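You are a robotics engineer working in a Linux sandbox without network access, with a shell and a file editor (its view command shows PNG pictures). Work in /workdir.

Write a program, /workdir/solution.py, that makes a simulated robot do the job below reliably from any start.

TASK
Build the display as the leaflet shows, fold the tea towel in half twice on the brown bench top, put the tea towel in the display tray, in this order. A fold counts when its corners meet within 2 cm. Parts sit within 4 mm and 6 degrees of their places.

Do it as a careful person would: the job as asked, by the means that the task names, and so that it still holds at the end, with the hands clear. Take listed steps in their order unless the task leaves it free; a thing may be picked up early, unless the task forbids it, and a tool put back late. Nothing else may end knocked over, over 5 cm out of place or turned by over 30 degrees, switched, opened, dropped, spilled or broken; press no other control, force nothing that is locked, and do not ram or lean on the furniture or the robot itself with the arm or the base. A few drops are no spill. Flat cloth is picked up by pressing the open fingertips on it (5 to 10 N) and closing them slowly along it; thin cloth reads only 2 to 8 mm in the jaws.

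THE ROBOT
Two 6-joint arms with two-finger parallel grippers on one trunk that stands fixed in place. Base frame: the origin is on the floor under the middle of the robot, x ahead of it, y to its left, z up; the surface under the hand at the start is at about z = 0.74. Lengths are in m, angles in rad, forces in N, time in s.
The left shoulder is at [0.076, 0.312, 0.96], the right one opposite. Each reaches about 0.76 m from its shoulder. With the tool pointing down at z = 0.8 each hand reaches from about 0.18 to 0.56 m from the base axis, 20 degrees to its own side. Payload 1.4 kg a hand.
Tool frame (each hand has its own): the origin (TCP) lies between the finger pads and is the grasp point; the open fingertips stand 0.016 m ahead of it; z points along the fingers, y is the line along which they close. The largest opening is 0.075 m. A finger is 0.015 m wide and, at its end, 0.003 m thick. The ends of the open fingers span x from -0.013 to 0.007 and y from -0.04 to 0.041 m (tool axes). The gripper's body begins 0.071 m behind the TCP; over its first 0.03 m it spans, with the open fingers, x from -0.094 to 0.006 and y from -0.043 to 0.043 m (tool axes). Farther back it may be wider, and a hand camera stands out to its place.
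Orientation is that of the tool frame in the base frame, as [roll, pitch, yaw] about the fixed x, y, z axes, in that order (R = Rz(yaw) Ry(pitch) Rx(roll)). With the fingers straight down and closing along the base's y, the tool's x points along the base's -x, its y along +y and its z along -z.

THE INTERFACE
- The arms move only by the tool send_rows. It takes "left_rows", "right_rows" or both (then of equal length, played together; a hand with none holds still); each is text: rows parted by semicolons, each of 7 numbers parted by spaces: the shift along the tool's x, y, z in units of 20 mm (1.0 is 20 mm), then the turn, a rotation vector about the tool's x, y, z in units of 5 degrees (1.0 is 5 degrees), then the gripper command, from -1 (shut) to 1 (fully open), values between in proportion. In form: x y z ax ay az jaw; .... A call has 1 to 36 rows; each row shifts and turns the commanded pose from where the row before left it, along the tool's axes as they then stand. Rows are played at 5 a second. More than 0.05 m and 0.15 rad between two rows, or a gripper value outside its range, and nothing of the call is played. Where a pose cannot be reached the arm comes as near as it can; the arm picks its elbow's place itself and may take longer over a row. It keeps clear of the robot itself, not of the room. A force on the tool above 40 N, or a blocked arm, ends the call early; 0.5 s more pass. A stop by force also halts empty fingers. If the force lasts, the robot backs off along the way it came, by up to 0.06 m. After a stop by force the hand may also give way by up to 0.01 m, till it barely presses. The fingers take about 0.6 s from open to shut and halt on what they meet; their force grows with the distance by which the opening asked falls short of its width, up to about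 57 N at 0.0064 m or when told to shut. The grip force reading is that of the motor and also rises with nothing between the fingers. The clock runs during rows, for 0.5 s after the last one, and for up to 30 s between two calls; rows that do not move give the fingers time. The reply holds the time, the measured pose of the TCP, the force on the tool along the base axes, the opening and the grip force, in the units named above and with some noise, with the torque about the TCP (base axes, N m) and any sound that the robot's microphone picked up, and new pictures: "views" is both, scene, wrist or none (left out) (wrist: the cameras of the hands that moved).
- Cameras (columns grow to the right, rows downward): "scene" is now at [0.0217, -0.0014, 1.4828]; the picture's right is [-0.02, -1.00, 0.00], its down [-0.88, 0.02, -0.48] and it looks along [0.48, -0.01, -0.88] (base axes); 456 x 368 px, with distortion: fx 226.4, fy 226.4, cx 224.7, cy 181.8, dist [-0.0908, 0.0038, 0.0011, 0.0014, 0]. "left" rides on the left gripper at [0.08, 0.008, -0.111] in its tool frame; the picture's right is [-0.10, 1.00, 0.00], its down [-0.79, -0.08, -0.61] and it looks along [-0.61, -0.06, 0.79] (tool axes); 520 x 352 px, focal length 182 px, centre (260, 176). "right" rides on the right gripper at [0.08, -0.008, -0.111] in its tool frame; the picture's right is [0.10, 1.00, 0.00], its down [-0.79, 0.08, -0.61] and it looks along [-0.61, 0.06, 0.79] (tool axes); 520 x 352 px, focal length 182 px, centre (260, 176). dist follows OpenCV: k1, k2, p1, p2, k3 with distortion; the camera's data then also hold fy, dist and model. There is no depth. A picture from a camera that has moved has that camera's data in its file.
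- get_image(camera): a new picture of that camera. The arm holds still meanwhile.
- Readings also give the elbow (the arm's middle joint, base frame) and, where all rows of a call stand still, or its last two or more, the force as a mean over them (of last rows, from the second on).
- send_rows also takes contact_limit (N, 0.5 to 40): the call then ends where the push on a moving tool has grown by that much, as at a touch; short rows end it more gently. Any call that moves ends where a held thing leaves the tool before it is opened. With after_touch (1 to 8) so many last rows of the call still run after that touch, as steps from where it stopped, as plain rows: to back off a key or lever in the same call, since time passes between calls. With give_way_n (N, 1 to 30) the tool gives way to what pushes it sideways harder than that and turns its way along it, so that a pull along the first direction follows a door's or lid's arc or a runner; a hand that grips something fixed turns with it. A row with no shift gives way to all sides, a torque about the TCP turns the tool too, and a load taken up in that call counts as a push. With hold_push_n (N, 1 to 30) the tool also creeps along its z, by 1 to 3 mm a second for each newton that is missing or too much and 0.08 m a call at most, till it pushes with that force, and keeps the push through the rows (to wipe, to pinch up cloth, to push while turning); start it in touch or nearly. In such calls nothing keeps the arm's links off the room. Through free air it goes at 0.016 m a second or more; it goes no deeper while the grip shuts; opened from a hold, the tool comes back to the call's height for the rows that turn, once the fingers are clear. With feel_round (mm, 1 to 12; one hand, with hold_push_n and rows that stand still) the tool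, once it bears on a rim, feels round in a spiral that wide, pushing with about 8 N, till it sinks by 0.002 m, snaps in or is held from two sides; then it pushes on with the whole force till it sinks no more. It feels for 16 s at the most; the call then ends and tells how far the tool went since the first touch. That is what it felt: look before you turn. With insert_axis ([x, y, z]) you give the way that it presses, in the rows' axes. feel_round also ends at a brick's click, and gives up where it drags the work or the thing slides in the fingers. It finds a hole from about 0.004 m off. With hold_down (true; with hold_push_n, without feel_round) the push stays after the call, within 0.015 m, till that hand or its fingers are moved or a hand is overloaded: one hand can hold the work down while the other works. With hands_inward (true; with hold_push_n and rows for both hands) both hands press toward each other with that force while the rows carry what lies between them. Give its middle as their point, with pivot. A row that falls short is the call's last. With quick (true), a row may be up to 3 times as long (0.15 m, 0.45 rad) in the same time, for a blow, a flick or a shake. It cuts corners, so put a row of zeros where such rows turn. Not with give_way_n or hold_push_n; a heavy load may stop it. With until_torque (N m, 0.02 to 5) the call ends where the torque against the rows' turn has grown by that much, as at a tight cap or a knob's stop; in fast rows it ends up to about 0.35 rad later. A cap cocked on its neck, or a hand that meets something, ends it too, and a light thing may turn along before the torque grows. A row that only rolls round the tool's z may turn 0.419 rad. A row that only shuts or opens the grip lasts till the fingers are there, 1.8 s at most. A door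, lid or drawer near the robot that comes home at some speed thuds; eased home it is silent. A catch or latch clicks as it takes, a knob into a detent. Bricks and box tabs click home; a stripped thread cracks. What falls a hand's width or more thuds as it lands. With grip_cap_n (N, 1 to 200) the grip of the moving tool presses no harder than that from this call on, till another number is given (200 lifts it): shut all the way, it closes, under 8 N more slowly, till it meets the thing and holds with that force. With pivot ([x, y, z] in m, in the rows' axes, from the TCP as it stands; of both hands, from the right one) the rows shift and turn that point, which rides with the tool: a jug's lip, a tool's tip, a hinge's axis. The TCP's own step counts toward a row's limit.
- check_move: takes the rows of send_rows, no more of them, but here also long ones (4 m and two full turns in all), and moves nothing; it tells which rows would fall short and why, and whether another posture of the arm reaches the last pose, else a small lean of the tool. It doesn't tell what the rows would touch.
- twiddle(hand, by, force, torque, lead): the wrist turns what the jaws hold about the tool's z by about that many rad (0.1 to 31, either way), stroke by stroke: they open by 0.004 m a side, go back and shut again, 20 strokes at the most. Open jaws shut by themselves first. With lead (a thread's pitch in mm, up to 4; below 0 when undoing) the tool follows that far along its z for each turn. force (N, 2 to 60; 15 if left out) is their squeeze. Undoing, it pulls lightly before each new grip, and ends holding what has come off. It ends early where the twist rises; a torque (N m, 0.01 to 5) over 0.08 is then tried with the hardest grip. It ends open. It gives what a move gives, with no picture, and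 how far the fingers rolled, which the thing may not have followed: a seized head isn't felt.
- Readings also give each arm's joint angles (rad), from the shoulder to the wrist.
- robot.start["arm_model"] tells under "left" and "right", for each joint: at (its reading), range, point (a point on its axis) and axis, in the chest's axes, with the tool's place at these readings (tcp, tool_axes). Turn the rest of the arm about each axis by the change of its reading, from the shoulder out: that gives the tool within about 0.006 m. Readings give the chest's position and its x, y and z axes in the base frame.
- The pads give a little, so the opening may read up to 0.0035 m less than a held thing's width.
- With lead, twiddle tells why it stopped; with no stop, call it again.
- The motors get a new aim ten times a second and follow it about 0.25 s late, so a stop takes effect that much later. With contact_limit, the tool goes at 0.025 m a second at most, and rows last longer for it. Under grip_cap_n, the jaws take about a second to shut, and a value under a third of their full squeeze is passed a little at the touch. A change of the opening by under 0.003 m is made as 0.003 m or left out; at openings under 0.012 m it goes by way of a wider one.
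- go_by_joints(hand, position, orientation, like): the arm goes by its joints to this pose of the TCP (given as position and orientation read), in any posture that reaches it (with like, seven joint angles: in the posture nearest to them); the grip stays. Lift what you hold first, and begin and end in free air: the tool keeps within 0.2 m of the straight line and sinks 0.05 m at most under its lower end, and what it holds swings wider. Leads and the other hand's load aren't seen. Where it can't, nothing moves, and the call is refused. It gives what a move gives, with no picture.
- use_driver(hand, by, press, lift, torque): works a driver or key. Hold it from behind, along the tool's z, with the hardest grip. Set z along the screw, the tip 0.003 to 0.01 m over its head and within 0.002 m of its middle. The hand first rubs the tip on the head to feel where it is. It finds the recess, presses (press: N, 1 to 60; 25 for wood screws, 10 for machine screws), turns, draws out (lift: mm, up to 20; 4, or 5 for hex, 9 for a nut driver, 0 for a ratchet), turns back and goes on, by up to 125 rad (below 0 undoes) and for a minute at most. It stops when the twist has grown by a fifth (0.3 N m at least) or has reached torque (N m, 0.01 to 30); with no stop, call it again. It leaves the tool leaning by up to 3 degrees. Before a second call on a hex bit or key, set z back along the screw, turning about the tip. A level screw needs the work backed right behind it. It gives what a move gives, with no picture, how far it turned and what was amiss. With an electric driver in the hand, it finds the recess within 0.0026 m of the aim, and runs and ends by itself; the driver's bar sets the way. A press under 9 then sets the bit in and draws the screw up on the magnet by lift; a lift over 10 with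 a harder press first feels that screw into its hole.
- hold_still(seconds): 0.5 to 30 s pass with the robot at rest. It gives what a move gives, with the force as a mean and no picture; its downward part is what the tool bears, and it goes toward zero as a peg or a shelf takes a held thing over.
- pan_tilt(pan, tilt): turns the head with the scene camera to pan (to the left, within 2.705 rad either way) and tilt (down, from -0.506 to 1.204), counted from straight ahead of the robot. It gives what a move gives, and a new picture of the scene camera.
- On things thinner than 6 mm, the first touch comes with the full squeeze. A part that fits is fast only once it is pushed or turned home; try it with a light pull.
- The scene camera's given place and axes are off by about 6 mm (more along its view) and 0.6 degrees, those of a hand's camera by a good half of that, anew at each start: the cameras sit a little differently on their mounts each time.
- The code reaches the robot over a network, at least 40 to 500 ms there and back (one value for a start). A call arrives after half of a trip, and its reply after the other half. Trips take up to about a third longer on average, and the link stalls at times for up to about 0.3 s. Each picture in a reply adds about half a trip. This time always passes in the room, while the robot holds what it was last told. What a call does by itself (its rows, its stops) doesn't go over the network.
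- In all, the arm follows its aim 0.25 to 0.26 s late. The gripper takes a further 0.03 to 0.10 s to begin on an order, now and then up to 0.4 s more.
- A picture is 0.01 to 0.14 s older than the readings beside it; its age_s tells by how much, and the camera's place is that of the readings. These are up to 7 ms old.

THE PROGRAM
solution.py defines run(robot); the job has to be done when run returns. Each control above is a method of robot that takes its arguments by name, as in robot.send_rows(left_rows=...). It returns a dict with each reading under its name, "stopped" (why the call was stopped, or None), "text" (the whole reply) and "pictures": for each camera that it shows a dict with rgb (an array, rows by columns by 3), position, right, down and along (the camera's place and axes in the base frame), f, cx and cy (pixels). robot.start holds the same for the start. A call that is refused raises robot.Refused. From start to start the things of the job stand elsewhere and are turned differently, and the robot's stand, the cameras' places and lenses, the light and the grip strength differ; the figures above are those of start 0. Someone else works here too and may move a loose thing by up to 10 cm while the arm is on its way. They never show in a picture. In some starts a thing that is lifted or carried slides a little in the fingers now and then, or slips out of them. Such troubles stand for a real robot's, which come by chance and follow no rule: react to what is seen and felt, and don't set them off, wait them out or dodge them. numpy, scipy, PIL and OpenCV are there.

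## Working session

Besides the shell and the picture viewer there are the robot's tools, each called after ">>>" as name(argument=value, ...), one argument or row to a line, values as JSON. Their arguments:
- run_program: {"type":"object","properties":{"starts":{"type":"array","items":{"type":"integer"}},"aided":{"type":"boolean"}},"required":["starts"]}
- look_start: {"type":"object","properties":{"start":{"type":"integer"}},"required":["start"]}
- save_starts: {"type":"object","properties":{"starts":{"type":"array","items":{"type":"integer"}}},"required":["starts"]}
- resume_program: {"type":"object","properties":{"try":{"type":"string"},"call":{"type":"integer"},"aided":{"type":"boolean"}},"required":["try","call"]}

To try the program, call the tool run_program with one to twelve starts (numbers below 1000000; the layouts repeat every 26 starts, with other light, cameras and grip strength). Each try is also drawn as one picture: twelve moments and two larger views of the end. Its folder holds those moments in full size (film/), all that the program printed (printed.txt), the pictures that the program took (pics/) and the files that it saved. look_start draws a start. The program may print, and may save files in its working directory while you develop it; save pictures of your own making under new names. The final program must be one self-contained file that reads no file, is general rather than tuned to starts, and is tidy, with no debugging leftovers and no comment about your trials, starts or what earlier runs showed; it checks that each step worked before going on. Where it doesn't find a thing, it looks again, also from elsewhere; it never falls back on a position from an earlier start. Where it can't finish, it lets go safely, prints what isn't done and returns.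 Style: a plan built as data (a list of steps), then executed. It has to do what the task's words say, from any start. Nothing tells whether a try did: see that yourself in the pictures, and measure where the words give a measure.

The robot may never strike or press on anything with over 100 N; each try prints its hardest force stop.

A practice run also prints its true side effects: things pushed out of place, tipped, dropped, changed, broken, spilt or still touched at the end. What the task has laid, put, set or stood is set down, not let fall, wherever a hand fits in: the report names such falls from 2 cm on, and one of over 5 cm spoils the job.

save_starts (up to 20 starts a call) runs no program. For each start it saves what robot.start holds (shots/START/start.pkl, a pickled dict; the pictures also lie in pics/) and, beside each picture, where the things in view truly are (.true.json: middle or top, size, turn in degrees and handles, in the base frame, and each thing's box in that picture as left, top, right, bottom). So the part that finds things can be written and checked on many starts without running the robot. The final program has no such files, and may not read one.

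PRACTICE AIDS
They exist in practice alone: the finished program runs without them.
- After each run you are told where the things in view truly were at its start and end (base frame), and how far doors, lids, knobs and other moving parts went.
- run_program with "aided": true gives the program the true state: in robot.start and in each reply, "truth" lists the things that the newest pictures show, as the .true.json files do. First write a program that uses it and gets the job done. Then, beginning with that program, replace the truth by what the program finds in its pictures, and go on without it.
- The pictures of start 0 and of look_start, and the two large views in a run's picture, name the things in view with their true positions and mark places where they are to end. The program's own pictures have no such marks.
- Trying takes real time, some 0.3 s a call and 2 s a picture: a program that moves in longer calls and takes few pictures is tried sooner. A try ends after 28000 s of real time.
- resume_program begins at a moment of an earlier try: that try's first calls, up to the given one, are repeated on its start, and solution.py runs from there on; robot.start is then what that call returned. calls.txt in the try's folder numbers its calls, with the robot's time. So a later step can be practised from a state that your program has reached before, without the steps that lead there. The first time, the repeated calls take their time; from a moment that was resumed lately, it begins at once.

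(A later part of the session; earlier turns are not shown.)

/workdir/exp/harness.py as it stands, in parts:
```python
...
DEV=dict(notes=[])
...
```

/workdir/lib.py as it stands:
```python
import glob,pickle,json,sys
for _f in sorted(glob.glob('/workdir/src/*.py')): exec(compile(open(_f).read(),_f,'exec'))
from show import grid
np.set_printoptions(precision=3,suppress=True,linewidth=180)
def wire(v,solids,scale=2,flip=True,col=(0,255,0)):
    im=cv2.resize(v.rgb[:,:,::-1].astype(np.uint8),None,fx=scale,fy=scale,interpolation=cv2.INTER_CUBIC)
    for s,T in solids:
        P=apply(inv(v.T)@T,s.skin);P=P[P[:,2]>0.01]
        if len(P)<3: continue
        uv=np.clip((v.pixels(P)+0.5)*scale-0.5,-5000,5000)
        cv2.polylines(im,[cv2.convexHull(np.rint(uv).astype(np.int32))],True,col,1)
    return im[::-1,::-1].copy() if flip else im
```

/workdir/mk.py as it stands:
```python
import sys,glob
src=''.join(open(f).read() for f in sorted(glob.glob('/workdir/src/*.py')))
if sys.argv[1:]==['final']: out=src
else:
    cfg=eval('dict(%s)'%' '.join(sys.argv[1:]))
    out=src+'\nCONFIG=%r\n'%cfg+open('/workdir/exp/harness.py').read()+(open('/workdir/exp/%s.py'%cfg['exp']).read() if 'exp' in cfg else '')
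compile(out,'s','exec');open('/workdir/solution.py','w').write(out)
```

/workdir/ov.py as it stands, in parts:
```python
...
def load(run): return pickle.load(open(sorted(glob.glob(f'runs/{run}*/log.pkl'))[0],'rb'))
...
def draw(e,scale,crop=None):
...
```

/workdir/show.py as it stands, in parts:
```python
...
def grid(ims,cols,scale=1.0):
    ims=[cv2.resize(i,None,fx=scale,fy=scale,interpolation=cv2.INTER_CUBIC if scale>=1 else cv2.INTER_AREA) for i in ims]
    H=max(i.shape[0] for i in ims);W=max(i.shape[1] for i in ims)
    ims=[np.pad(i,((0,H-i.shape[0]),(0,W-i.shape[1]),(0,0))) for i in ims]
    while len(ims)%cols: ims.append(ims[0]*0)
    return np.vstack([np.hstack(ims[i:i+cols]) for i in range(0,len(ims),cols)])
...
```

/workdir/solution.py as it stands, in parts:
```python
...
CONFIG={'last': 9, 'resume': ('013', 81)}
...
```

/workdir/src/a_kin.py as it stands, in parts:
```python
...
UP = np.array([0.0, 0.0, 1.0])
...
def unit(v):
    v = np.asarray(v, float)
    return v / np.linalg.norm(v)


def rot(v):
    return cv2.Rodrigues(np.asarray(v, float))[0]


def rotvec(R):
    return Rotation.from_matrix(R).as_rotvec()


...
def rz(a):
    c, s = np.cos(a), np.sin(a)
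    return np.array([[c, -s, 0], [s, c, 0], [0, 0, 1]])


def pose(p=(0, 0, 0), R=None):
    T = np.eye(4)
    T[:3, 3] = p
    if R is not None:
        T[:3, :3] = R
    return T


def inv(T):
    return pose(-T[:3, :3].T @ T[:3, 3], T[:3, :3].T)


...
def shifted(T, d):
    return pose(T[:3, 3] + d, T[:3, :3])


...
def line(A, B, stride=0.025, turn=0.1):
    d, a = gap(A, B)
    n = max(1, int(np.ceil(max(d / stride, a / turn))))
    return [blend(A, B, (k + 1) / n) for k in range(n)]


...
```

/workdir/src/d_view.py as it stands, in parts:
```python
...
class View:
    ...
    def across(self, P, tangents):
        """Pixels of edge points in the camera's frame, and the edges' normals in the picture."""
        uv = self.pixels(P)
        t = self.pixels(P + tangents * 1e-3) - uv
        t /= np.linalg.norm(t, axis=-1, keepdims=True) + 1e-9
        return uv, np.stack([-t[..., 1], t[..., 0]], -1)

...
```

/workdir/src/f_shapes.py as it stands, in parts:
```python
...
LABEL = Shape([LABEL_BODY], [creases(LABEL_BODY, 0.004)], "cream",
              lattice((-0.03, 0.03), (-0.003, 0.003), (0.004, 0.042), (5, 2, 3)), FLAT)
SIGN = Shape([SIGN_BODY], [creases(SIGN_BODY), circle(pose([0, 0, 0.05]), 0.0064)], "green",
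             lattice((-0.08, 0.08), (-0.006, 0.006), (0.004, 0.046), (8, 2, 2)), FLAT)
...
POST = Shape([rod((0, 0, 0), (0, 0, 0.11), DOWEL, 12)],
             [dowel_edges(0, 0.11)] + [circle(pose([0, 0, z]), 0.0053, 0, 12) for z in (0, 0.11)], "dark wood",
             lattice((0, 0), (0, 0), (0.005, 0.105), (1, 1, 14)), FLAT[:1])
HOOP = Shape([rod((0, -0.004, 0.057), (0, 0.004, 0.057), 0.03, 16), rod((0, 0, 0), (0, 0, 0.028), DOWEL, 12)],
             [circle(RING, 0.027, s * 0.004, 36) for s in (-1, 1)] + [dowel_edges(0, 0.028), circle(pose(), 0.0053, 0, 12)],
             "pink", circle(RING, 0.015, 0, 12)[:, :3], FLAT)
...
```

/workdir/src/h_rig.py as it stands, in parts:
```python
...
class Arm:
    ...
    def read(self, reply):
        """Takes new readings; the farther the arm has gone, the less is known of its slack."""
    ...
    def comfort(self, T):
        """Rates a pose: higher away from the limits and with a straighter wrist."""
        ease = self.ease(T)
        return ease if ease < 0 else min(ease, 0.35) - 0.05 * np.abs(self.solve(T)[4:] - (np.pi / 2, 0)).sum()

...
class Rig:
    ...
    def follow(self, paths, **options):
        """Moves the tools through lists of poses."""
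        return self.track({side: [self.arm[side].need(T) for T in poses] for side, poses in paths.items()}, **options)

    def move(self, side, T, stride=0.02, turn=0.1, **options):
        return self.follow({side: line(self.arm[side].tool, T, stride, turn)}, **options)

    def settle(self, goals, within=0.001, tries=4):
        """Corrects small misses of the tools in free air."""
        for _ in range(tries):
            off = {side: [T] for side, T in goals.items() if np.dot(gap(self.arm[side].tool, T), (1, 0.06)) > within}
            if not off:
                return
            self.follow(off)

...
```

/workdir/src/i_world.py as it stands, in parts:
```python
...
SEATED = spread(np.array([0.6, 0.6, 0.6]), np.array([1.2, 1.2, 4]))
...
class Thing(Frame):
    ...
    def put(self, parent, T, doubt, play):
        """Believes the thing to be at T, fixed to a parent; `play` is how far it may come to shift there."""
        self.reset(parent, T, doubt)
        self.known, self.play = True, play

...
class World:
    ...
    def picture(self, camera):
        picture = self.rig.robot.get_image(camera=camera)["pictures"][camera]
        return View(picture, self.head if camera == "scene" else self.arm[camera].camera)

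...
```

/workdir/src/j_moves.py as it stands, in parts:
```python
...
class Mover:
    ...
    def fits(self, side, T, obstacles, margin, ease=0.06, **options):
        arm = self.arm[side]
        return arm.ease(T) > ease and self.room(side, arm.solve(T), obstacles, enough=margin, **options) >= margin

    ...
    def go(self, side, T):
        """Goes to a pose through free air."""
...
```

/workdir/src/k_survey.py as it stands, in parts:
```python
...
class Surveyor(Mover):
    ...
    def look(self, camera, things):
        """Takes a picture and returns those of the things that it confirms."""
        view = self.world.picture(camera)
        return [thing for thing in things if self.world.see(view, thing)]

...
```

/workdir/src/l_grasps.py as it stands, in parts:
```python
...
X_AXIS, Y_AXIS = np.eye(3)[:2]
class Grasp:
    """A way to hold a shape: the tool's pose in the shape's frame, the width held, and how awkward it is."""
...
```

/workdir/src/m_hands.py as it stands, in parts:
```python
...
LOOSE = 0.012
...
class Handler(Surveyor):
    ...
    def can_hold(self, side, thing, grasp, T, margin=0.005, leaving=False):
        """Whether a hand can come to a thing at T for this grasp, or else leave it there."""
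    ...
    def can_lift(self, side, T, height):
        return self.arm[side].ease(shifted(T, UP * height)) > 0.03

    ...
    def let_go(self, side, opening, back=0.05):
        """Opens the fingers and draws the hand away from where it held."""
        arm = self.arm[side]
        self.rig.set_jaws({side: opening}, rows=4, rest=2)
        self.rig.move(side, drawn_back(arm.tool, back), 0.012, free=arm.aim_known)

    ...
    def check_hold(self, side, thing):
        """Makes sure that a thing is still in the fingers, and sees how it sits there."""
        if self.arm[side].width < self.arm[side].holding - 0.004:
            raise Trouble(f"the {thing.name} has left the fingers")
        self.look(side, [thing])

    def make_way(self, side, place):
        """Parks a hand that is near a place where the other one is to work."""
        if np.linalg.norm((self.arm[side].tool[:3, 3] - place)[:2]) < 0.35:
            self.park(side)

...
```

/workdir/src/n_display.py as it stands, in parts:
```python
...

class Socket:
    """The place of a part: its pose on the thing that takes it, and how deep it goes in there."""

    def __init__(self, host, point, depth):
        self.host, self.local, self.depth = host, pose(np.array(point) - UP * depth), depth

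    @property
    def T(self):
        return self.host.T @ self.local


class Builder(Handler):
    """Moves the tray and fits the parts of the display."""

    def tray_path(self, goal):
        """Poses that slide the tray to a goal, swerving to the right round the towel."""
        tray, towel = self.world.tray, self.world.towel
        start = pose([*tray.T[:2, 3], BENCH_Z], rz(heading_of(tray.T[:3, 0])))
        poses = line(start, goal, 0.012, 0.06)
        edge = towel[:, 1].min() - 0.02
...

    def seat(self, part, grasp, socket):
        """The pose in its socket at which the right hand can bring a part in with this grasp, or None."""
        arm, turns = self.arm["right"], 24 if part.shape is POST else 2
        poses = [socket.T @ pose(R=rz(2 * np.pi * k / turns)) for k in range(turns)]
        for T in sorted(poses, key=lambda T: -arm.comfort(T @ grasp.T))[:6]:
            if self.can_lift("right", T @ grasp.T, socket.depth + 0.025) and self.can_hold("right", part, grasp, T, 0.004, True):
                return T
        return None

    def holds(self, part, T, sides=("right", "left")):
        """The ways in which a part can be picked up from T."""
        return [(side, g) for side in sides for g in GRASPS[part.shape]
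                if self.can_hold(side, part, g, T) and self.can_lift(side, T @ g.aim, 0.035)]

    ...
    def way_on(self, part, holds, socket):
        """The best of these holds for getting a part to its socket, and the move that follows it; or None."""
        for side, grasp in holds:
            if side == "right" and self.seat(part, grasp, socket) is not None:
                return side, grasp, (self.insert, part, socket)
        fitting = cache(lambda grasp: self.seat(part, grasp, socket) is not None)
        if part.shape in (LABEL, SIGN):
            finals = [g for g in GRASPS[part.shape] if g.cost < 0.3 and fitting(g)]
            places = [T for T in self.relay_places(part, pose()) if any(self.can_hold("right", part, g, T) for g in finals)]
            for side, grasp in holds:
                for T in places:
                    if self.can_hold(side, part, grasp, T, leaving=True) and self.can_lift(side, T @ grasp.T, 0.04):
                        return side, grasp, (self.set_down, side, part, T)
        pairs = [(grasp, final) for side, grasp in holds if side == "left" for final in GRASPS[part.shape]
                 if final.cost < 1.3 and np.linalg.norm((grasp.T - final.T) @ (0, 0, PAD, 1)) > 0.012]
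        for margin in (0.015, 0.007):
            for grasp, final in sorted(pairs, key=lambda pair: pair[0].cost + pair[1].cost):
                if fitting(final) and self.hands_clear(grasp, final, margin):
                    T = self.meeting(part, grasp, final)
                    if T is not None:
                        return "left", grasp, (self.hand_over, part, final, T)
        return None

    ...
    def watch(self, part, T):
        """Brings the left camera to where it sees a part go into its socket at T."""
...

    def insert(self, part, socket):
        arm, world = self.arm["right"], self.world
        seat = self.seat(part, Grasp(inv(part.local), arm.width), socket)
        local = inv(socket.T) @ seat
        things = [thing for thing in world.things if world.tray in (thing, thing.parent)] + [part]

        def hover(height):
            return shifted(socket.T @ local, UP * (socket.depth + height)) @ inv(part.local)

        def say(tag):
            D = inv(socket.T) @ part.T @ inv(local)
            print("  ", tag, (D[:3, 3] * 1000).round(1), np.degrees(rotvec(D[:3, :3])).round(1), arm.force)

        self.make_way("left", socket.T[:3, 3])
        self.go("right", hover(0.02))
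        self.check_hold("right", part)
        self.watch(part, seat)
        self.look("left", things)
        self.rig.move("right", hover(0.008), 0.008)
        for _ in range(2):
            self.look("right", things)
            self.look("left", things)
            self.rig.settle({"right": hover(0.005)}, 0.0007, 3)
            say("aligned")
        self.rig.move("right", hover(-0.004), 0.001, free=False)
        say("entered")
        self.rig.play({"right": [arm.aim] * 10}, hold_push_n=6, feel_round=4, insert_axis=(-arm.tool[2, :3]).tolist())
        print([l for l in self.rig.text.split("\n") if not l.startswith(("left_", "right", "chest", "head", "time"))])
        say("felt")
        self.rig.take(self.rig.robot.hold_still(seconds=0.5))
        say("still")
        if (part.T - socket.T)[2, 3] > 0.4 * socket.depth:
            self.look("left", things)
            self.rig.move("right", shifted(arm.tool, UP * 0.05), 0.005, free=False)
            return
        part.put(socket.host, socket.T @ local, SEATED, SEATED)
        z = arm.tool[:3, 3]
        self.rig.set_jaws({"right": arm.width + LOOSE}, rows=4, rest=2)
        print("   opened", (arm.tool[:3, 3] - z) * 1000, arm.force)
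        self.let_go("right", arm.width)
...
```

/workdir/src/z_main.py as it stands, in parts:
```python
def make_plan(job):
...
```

View /workdir/v/a.png

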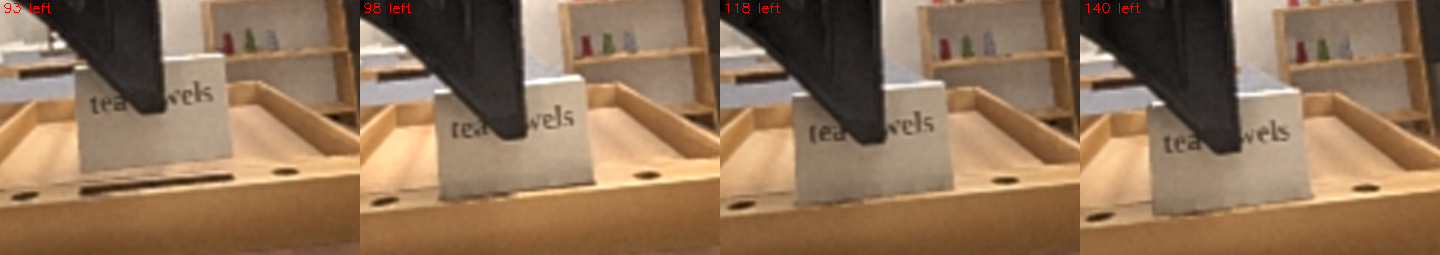

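```bash
cd /workdir && python3 - <<'E'
p='src/n_display.py';s=open(p).read()
old=s[s.index("class Socket:"):s.index("class Builder")]
new='''# Ways into a tight socket: the corner that leads (mm), then stages of its lean along and across (degrees) and of
# its shift along, across and up (mm). It dips in askew, slides to the socket's wall, and is stood up against that.
PEG_ENTRY = ((0, 6), [(0, 20, 0, -5, 6), (0, 20, 0, -5, -4), (0, 20, 0, 3, -6), (0, 0, 0, 3, -8)])
ENTRIES = {
    POST: PEG_ENTRY,
    HOOP: PEG_ENTRY,
    SIGN: ((0, 6), [(0, 20, 0, 5, 6), (0, 20, 0, 5, -6), (0, 20, 0, -5, -7), (0, 0, 0, -4, -9)]),
    LABEL: ((35, 6), [(10, 18, -9, -6, 6), (10, 18, -9, -6, -5), (10, 18, -9, 3, -7), (10, 0, -9, 2, -7),
                      (10, 0, 3, 1, -7), (0, 0, 2, 0, -8)]),
}


class Socket:
    """The place of a part: its pose on the thing that takes it, and how deep it goes in there."""

    def __init__(self, host, point, depth):
        self.host, self.local, self.depth = host, pose(np.array(point) - UP * depth), depth

    @property
    def T(self):
        return self.host.T @ self.local

    def entry(self, shape, turn, axes):
        """A part's poses on its way in, relative to the socket; `axes` are the directions along and across."""
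        corner, stages = ENTRIES[shape]
        corner = np.array(corner) @ axes / 1000
        poses = [pose(corner + np.array(stage[2:4]) @ axes / 1000 + UP * (self.depth + stage[4] / 1000),
                      rot(np.cross(UP, np.radians(stage[:2]) @ axes))) @ pose(-corner) for stage in stages]
        return [T @ pose(R=rz(turn)) for T in poses + [pose(-UP * 0.003)]]


'''
s=s.replace(old,new)
old=s[s.index("    def seat(self"):s.index("    def holds(")]
new='''    def way_in(self, part, grasp, socket):
        """The poses by which the right hand can bring a part into its socket with this grasp, or None."""
        arm, turns = self.arm["right"], 24 if part.shape is POST else 2
        obstacles = self.obstacles("right", [part], other_arm=False)
        for turn in sorted(np.arange(turns) * 2 * np.pi / turns,
                           key=lambda turn: -arm.comfort(socket.T @ pose(R=rz(turn)) @ grasp.T))[:6]:
            seat = socket.T @ pose(R=rz(turn))
            if not self.can_hold("right", part, grasp, seat, 0.004, True):
                continue
            if part.shape in (POST, HOOP):
                ways = [(X_AXIS, s * unit(rz(turn) @ np.cross(grasp.T[:3, 1], UP))) for s in (1, -1)]
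            else:
                ways = [(a * X_AXIS, b * Y_AXIS) for a in (1, -1) for b in (1, -1)]
            entries = [socket.entry(part.shape, turn, np.array(axes)) for axes in ways]
            for entry in sorted(entries, key=lambda e: (e[0] @ grasp.T)[2, 2] - arm.comfort(socket.T @ e[0] @ grasp.T)):
                tools = [socket.T @ T @ grasp.T for T in entry]
                if self.can_lift("right", tools[0], 0.02) and all(
                        self.fits("right", T, obstacles, 0.002, width=grasp.width, load=False) for T in tools[:-1]):
                    return entry
        return None

'''
s=s.replace(old,new).replace("self.seat(part, grasp, socket) is not None","self.way_in(part, grasp, socket) is not None")
old=s[s.index("    def insert(self"):]
new='''    def insert(self, part, socket):
        arm, world = self.arm["right"], self.world
        entry = self.way_in(part, Grasp(inv(part.local), arm.width), socket)
        seat = pose(R=entry[-1][:3, :3])
        things = [thing for thing in world.things if world.tray in (thing, thing.parent)] + [part]

        def tool_for(T):
            return socket.T @ T @ inv(part.local)

        self.make_way("left", socket.T[:3, 3])
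        self.go("right", shifted(tool_for(entry[0]), UP * 0.015))
        self.check_hold("right", part)
        self.watch(part, socket.T @ seat)
        self.look("left", things)
        self.look("right", things)
        self.rig.move("right", tool_for(entry[0]), 0.005)
        self.rig.settle({"right": tool_for(entry[0])}, 0.0015, 2)
        self.slide_in(part, socket, entry)
        if (part.T - socket.T)[2, 3] > 0.3 * socket.depth:
            self.look("left", things)
            self.rig.move("right", shifted(arm.tool, UP * 0.03), 0.005, free=False)
            return
        part.put(socket.host, socket.T @ seat, SEATED, SEATED)
        self.let_go("right", arm.width + LOOSE)
        self.look("left", things)

    def slide_in(self, part, socket, entry):
        poses = [T for A, B in zip(entry, entry[1:]) for T in line(A, B, 0.0015, 0.025)]
        self.rig.follow({"right": [socket.T @ T @ inv(part.local) for T in poses]}, free=False)
        D = inv(socket.T) @ part.T @ inv(pose(R=entry[-1][:3, :3]))
        print("   in", (D[:3, 3] * 1000).round(1), np.degrees(rotvec(D[:3, :3])).round(1), self.arm["right"].force)
'''
s=s.replace(old,new)
open(p,'w').write(s)
E
cat > exp/ins.py <<'E'
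def experiment(job):
    _,_,part,socket=make_plan(job)[DEV['step']];rng=np.random.default_rng(1);arm=job.arm['right'];w=job.world
    entry=job.way_in(part,Grasp(inv(part.local),arm.width),socket);seat=pose(R=entry[-1][:3,:3])
    things=[t for t in w.things if w.tray in (t,t.parent)]+[part]
    tool=lambda T:socket.T@T@inv(part.local)
    job.make_way('left',socket.T[:3,3]);job.go('right',shifted(tool(entry[0]),UP*0.015));job.watch(part,socket.T@seat)
    for off in CONFIG['offs']:
        job.look('left',things);job.look('right',things)
        e=[shifted(T,np.array(off)/1000) for T in entry];print(off,end='')
        job.rig.move('right',tool(e[0]),0.005);job.rig.settle({'right':tool(e[0])},0.0015,2)
        job.slide_in(part,socket,e);w.picture('left')
        job.rig.move('right',shifted(arm.tool,UP*0.035),0.004,free=False);job.rig.move('right',shifted(tool(entry[0]),UP*0.015),0.005)
E
python3 mk.py "exp='ins',resume=('013',81),offs=[(0,0,0),(2,2,0),(-2,2,0),(2,-2,0),(-2,-2,0),(0,0,2),(0,0,-2)]"
```

```text
(no output)
```

>>> resume_program(
  try="013_start0",
  call=81,
  aided=true,
)

```text
start 0: the program ran to its end; ended at 305 s after 69 calls; force stops 0; side effects: td label is still touched; picture: runs/016_start0/film.png
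truly, at the start (base frame, m): display tray middle [0.516, -0.34, 0.754], turned -53.0 degrees; sign post middle [0.56, 0.523, 0.799], turned 166.0 degrees; sign post middle [0.549, 0.48, 0.799], turned 166.0 degrees; dark green sign middle [0.363, 0.565, 0.765], turned 139.0 degrees; cream label block middle [0.317, 0.4, 0.763], turned -12.0 degrees; little woven hoop middle [0.534, 0.417, 0.788], turned -104.0 degrees; tea towel middle [0.445, 0.11, 0.741], its own corners [[0.279, -0.123, 0.741], [0.596, -0.127, 0.745], [0.604, 0.335, 0.741], [0.287, 0.338, 0.741]], 100% lying open; brown bench top top [0.63, 0.1, 0.74], turned -90.0 degrees; display tray top [0.506, -0.348, 0.745], turned -53.0 degrees; post block middle [0.546, 0.465, 0.751], turned -104.0 degrees
truly, at the end (base frame, m): display tray middle [0.362, -0.332, 0.754], turned -3.0 degrees; sign post middle [0.56, 0.523, 0.799], turned 166.0 degrees; sign post middle [0.549, 0.48, 0.799], turned 166.0 degrees; dark green sign middle [0.363, 0.565, 0.765], turned 139.0 degrees; cream label block middle [0.363, -0.184, 0.817], turned -1.0 degrees; little woven hoop middle [0.534, 0.417, 0.788], turned -104.0 degrees; tea towel middle [0.445, 0.11, 0.741], its own corners [[0.279, -0.123, 0.741], [0.596, -0.127, 0.745], [0.604, 0.335, 0.741], [0.287, 0.338, 0.741]], 100% lying open; brown bench top top [0.63, 0.1, 0.74], turned -90.0 degrees; display tray top [0.361, -0.344, 0.745], turned -3.0 degrees
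(0, 0, 0)   in [-6.8  0.7 12.7] [0.4 1.7 0.1] [ 1.2 -0.2 15.9]
(2, 2, 0)   in [-5.6  1.4 13.1] [-0.5  2.  -0.4] [-0.4 -0.4 15.7]
(-2, 2, 0)   in [-8.6  3.1 13.2] [-0.3  1.8 -0.4] [ 1.6  0.2 15.2]
(2, -2, 0)   in [ 0.  -1.4  0.7] [-0.4  0.8 -0.6] [ 1.7 -0.5  6.7]
(-2, -2, 0)   in [-1.6 -1.4  1.1] [-0.4 -0.  -0.4] [2.9 0.  7.4]
(0, 0, 2)   in [-1.1 -1.   1.3] [-0.6  0.4 -0.2] [ 3.4 -0.6  5.3]
(0, 0, -2)   in [-5.5  0.6 13.7] [-0.3  1.3  0.1] [ 1.6 -0.3 17. ]
calls 150 sim 305s real 295s
```

```bash
cd /workdir && cat > exp/ins2.py <<'E'
def experiment(job):
    _,_,part,socket=make_plan(job)[DEV['step']];arm=job.arm['right'];w=job.world
    entry=job.way_in(part,Grasp(inv(part.local),arm.width),socket);seat=pose(R=entry[-1][:3,:3])
    things=[t for t in w.things if w.tray in (t,t.parent)]+[part]
    tool=lambda T:socket.T@T@inv(part.local)
    job.make_way('left',socket.T[:3,3]);job.go('right',shifted(tool(entry[0]),UP*0.015));job.watch(part,socket.T@seat)
    for off in CONFIG['offs']:
        job.look('left',things);job.look('right',things)
        e=[shifted(T,np.array(off)/1000) for T in entry];print(off)
        job.rig.move('right',tool(e[0]),0.005);job.rig.settle({'right':tool(e[0])},0.0015,2)
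        for A,B in zip(e,e[1:]):
            job.rig.follow({'right':[tool(T) for T in line(A,B,0.0015,0.025)]},free=False)
            D=inv(socket.T)@part.T
            print('  want',(B[:3,3]*1000).round(1),'miss',((D-B)[:3,3]*1000).round(1),np.degrees(rotvec(D[:3,:3]@B[:3,:3].T)).round(1),arm.force)
            w.picture('left');w.picture('right')
        job.rig.move('right',shifted(arm.tool,UP*0.035),0.004,free=False);job.rig.move('right',shifted(tool(entry[0]),UP*0.015),0.005)
E
python3 mk.py "exp='ins2',resume=('013',81),offs=[(0,0,0)]"
```

```text
(no output)
```

>>> resume_program(
  try="013_start0",
  call=81,
  aided=true,
)

```text
start 0: the program ran to its end; ended at 184 s after 25 calls; force stops 0; side effects: td label is still touched; picture: runs/017_start0/film.png
truly, at the start (base frame, m): display tray middle [0.516, -0.34, 0.754], turned -53.0 degrees; sign post middle [0.56, 0.523, 0.799], turned 166.0 degrees; sign post middle [0.549, 0.48, 0.799], turned 166.0 degrees; dark green sign middle [0.363, 0.565, 0.765], turned 139.0 degrees; cream label block middle [0.317, 0.4, 0.763], turned -12.0 degrees; little woven hoop middle [0.534, 0.417, 0.788], turned -104.0 degrees; tea towel middle [0.445, 0.11, 0.741], its own corners [[0.279, -0.123, 0.741], [0.596, -0.127, 0.745], [0.604, 0.335, 0.741], [0.287, 0.338, 0.741]], 100% lying open; brown bench top top [0.63, 0.1, 0.74], turned -90.0 degrees; display tray top [0.506, -0.348, 0.745], turned -53.0 degrees; post block middle [0.546, 0.465, 0.751], turned -104.0 degrees
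truly, at the end (base frame, m): display tray middle [0.362, -0.332, 0.754], turned -3.0 degrees; sign post middle [0.56, 0.523, 0.799], turned 166.0 degrees; sign post middle [0.549, 0.48, 0.799], turned 166.0 degrees; dark green sign middle [0.363, 0.565, 0.765], turned 139.0 degrees; cream label block middle [0.366, -0.184, 0.818], turned 0.0 degrees; little woven hoop middle [0.534, 0.417, 0.788], turned -104.0 degrees; tea towel middle [0.445, 0.11, 0.741], its own corners [[0.279, -0.123, 0.741], [0.596, -0.127, 0.745], [0.604, 0.335, 0.741], [0.287, 0.338, 0.741]], 100% lying open; brown bench top top [0.63, 0.1, 0.74], turned -90.0 degrees; display tray top [0.361, -0.344, 0.745], turned -3.0 degrees
(0, 0, 0)
  want [-8.3  4.8 16.8] miss [-1.6  0.6  5.1] [-0.   0.5  0.2] [-1.   0.1  4.1]
  want [-8.3 -4.2 14.8] miss [-0.7  4.3  5.2] [0.6 0.2 0.5] [-0.1  0.4  3.2]
  want [-8.5 -2.  13.1] miss [-1.2  2.8  6.6] [0.8 0.1 0.4] [-3.5 -0.8  3.7]
  want [ 3.5 -1.  13.1] miss [-11.2   1.9   7.7] [-0.1  2.1  0.5] [-5.6 -0.2  2.8]
  want [2. 0. 6.] miss [-9.5  1.7  8.2] [0.3 1.8 0.1] [2.2 0.7 3.3]
  want [ 0.  0. -3.] miss [-7.3  1.4 15.7] [0.3 1.8 0.2] [ 0.  -0.4 12.2]
calls 106 sim 184s real 36s
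```

```bash
cd /workdir && python3 - <<'E'
import os;os.environ['RAW']='1'
from ov import *
L=load('017')[-12:]
cv2.imwrite('v/a.png',grid([draw(e,2.5,(215,195,315,285)) for e in L[::2]]+[draw(e,2.5,(215,195,315,285)) for e in L[1::2]],6,1))
E
```

```text
(no output)
```

View /workdir/v/a.png

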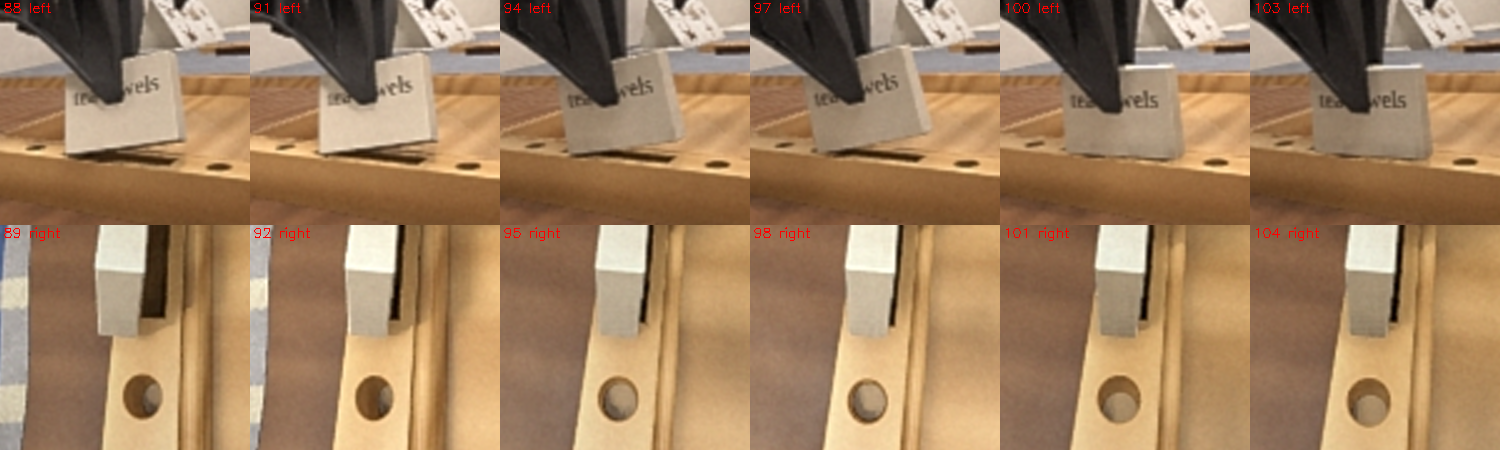

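```bash
cd /workdir && ls && wc -l src/*.py exp/*.py && cat mk.py
```

```text
cal1.pkl
cal2.pkl
exp
fit1.pkl
fit2.pkl
kin0.py
lib.py
mk.py
mont.py
old
ov.py
pics
plot.py
runs
shots
show.py
sl.py
solution.py
src
start0
t1.py
t10.py
t11.py
t12.py
t13.py
t14.py
t15.py
t16.py
t17.py
t18.py
t19.py
t19b.py
t2.py
t20.py
t21.py
t3.py
t4.py
t5.py
t6.py
t7.py
t8.py
t9.py
v
   136 src/a_kin.py
    96 src/c_solid.py
   110 src/d_view.py
   125 src/e_belief.py
    86 src/f_shapes.py
    99 src/g_match.py
   204 src/h_rig.py
   179 src/i_world.py
   105 src/j_moves.py
    97 src/k_survey.py
    57 src/l_grasps.py
   138 src/m_hands.py
   212 src/n_display.py
    27 src/z_main.py
   102 exp/cal.py
    19 exp/dev.py
    48 exp/dev2.py
    12 exp/e1.py
    21 exp/e2.py
    35 exp/e3.py
    26 exp/e4.py
    28 exp/e5.py
    30 exp/e6.py
    16 exp/e7.py
    28 exp/e8.py
    78 exp/harness.py
    12 exp/ins.py
    16 exp/ins2.py
  2142 total
import sys,glob
src=''.join(open(f).read() for f in sorted(glob.glob('/workdir/src/*.py')))
if sys.argv[1:]==['final']: out=src
else:
    cfg=eval('dict(%s)'%' '.join(sys.argv[1:]))
    out=src+'\nCONFIG=%r\n'%cfg+open('/workdir/exp/harness.py').read()+(open('/workdir/exp/%s.py'%cfg['exp']).read() if 'exp' in cfg else '')
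compile(out,'s','exec');open('/workdir/solution.py','w').write(out)
```

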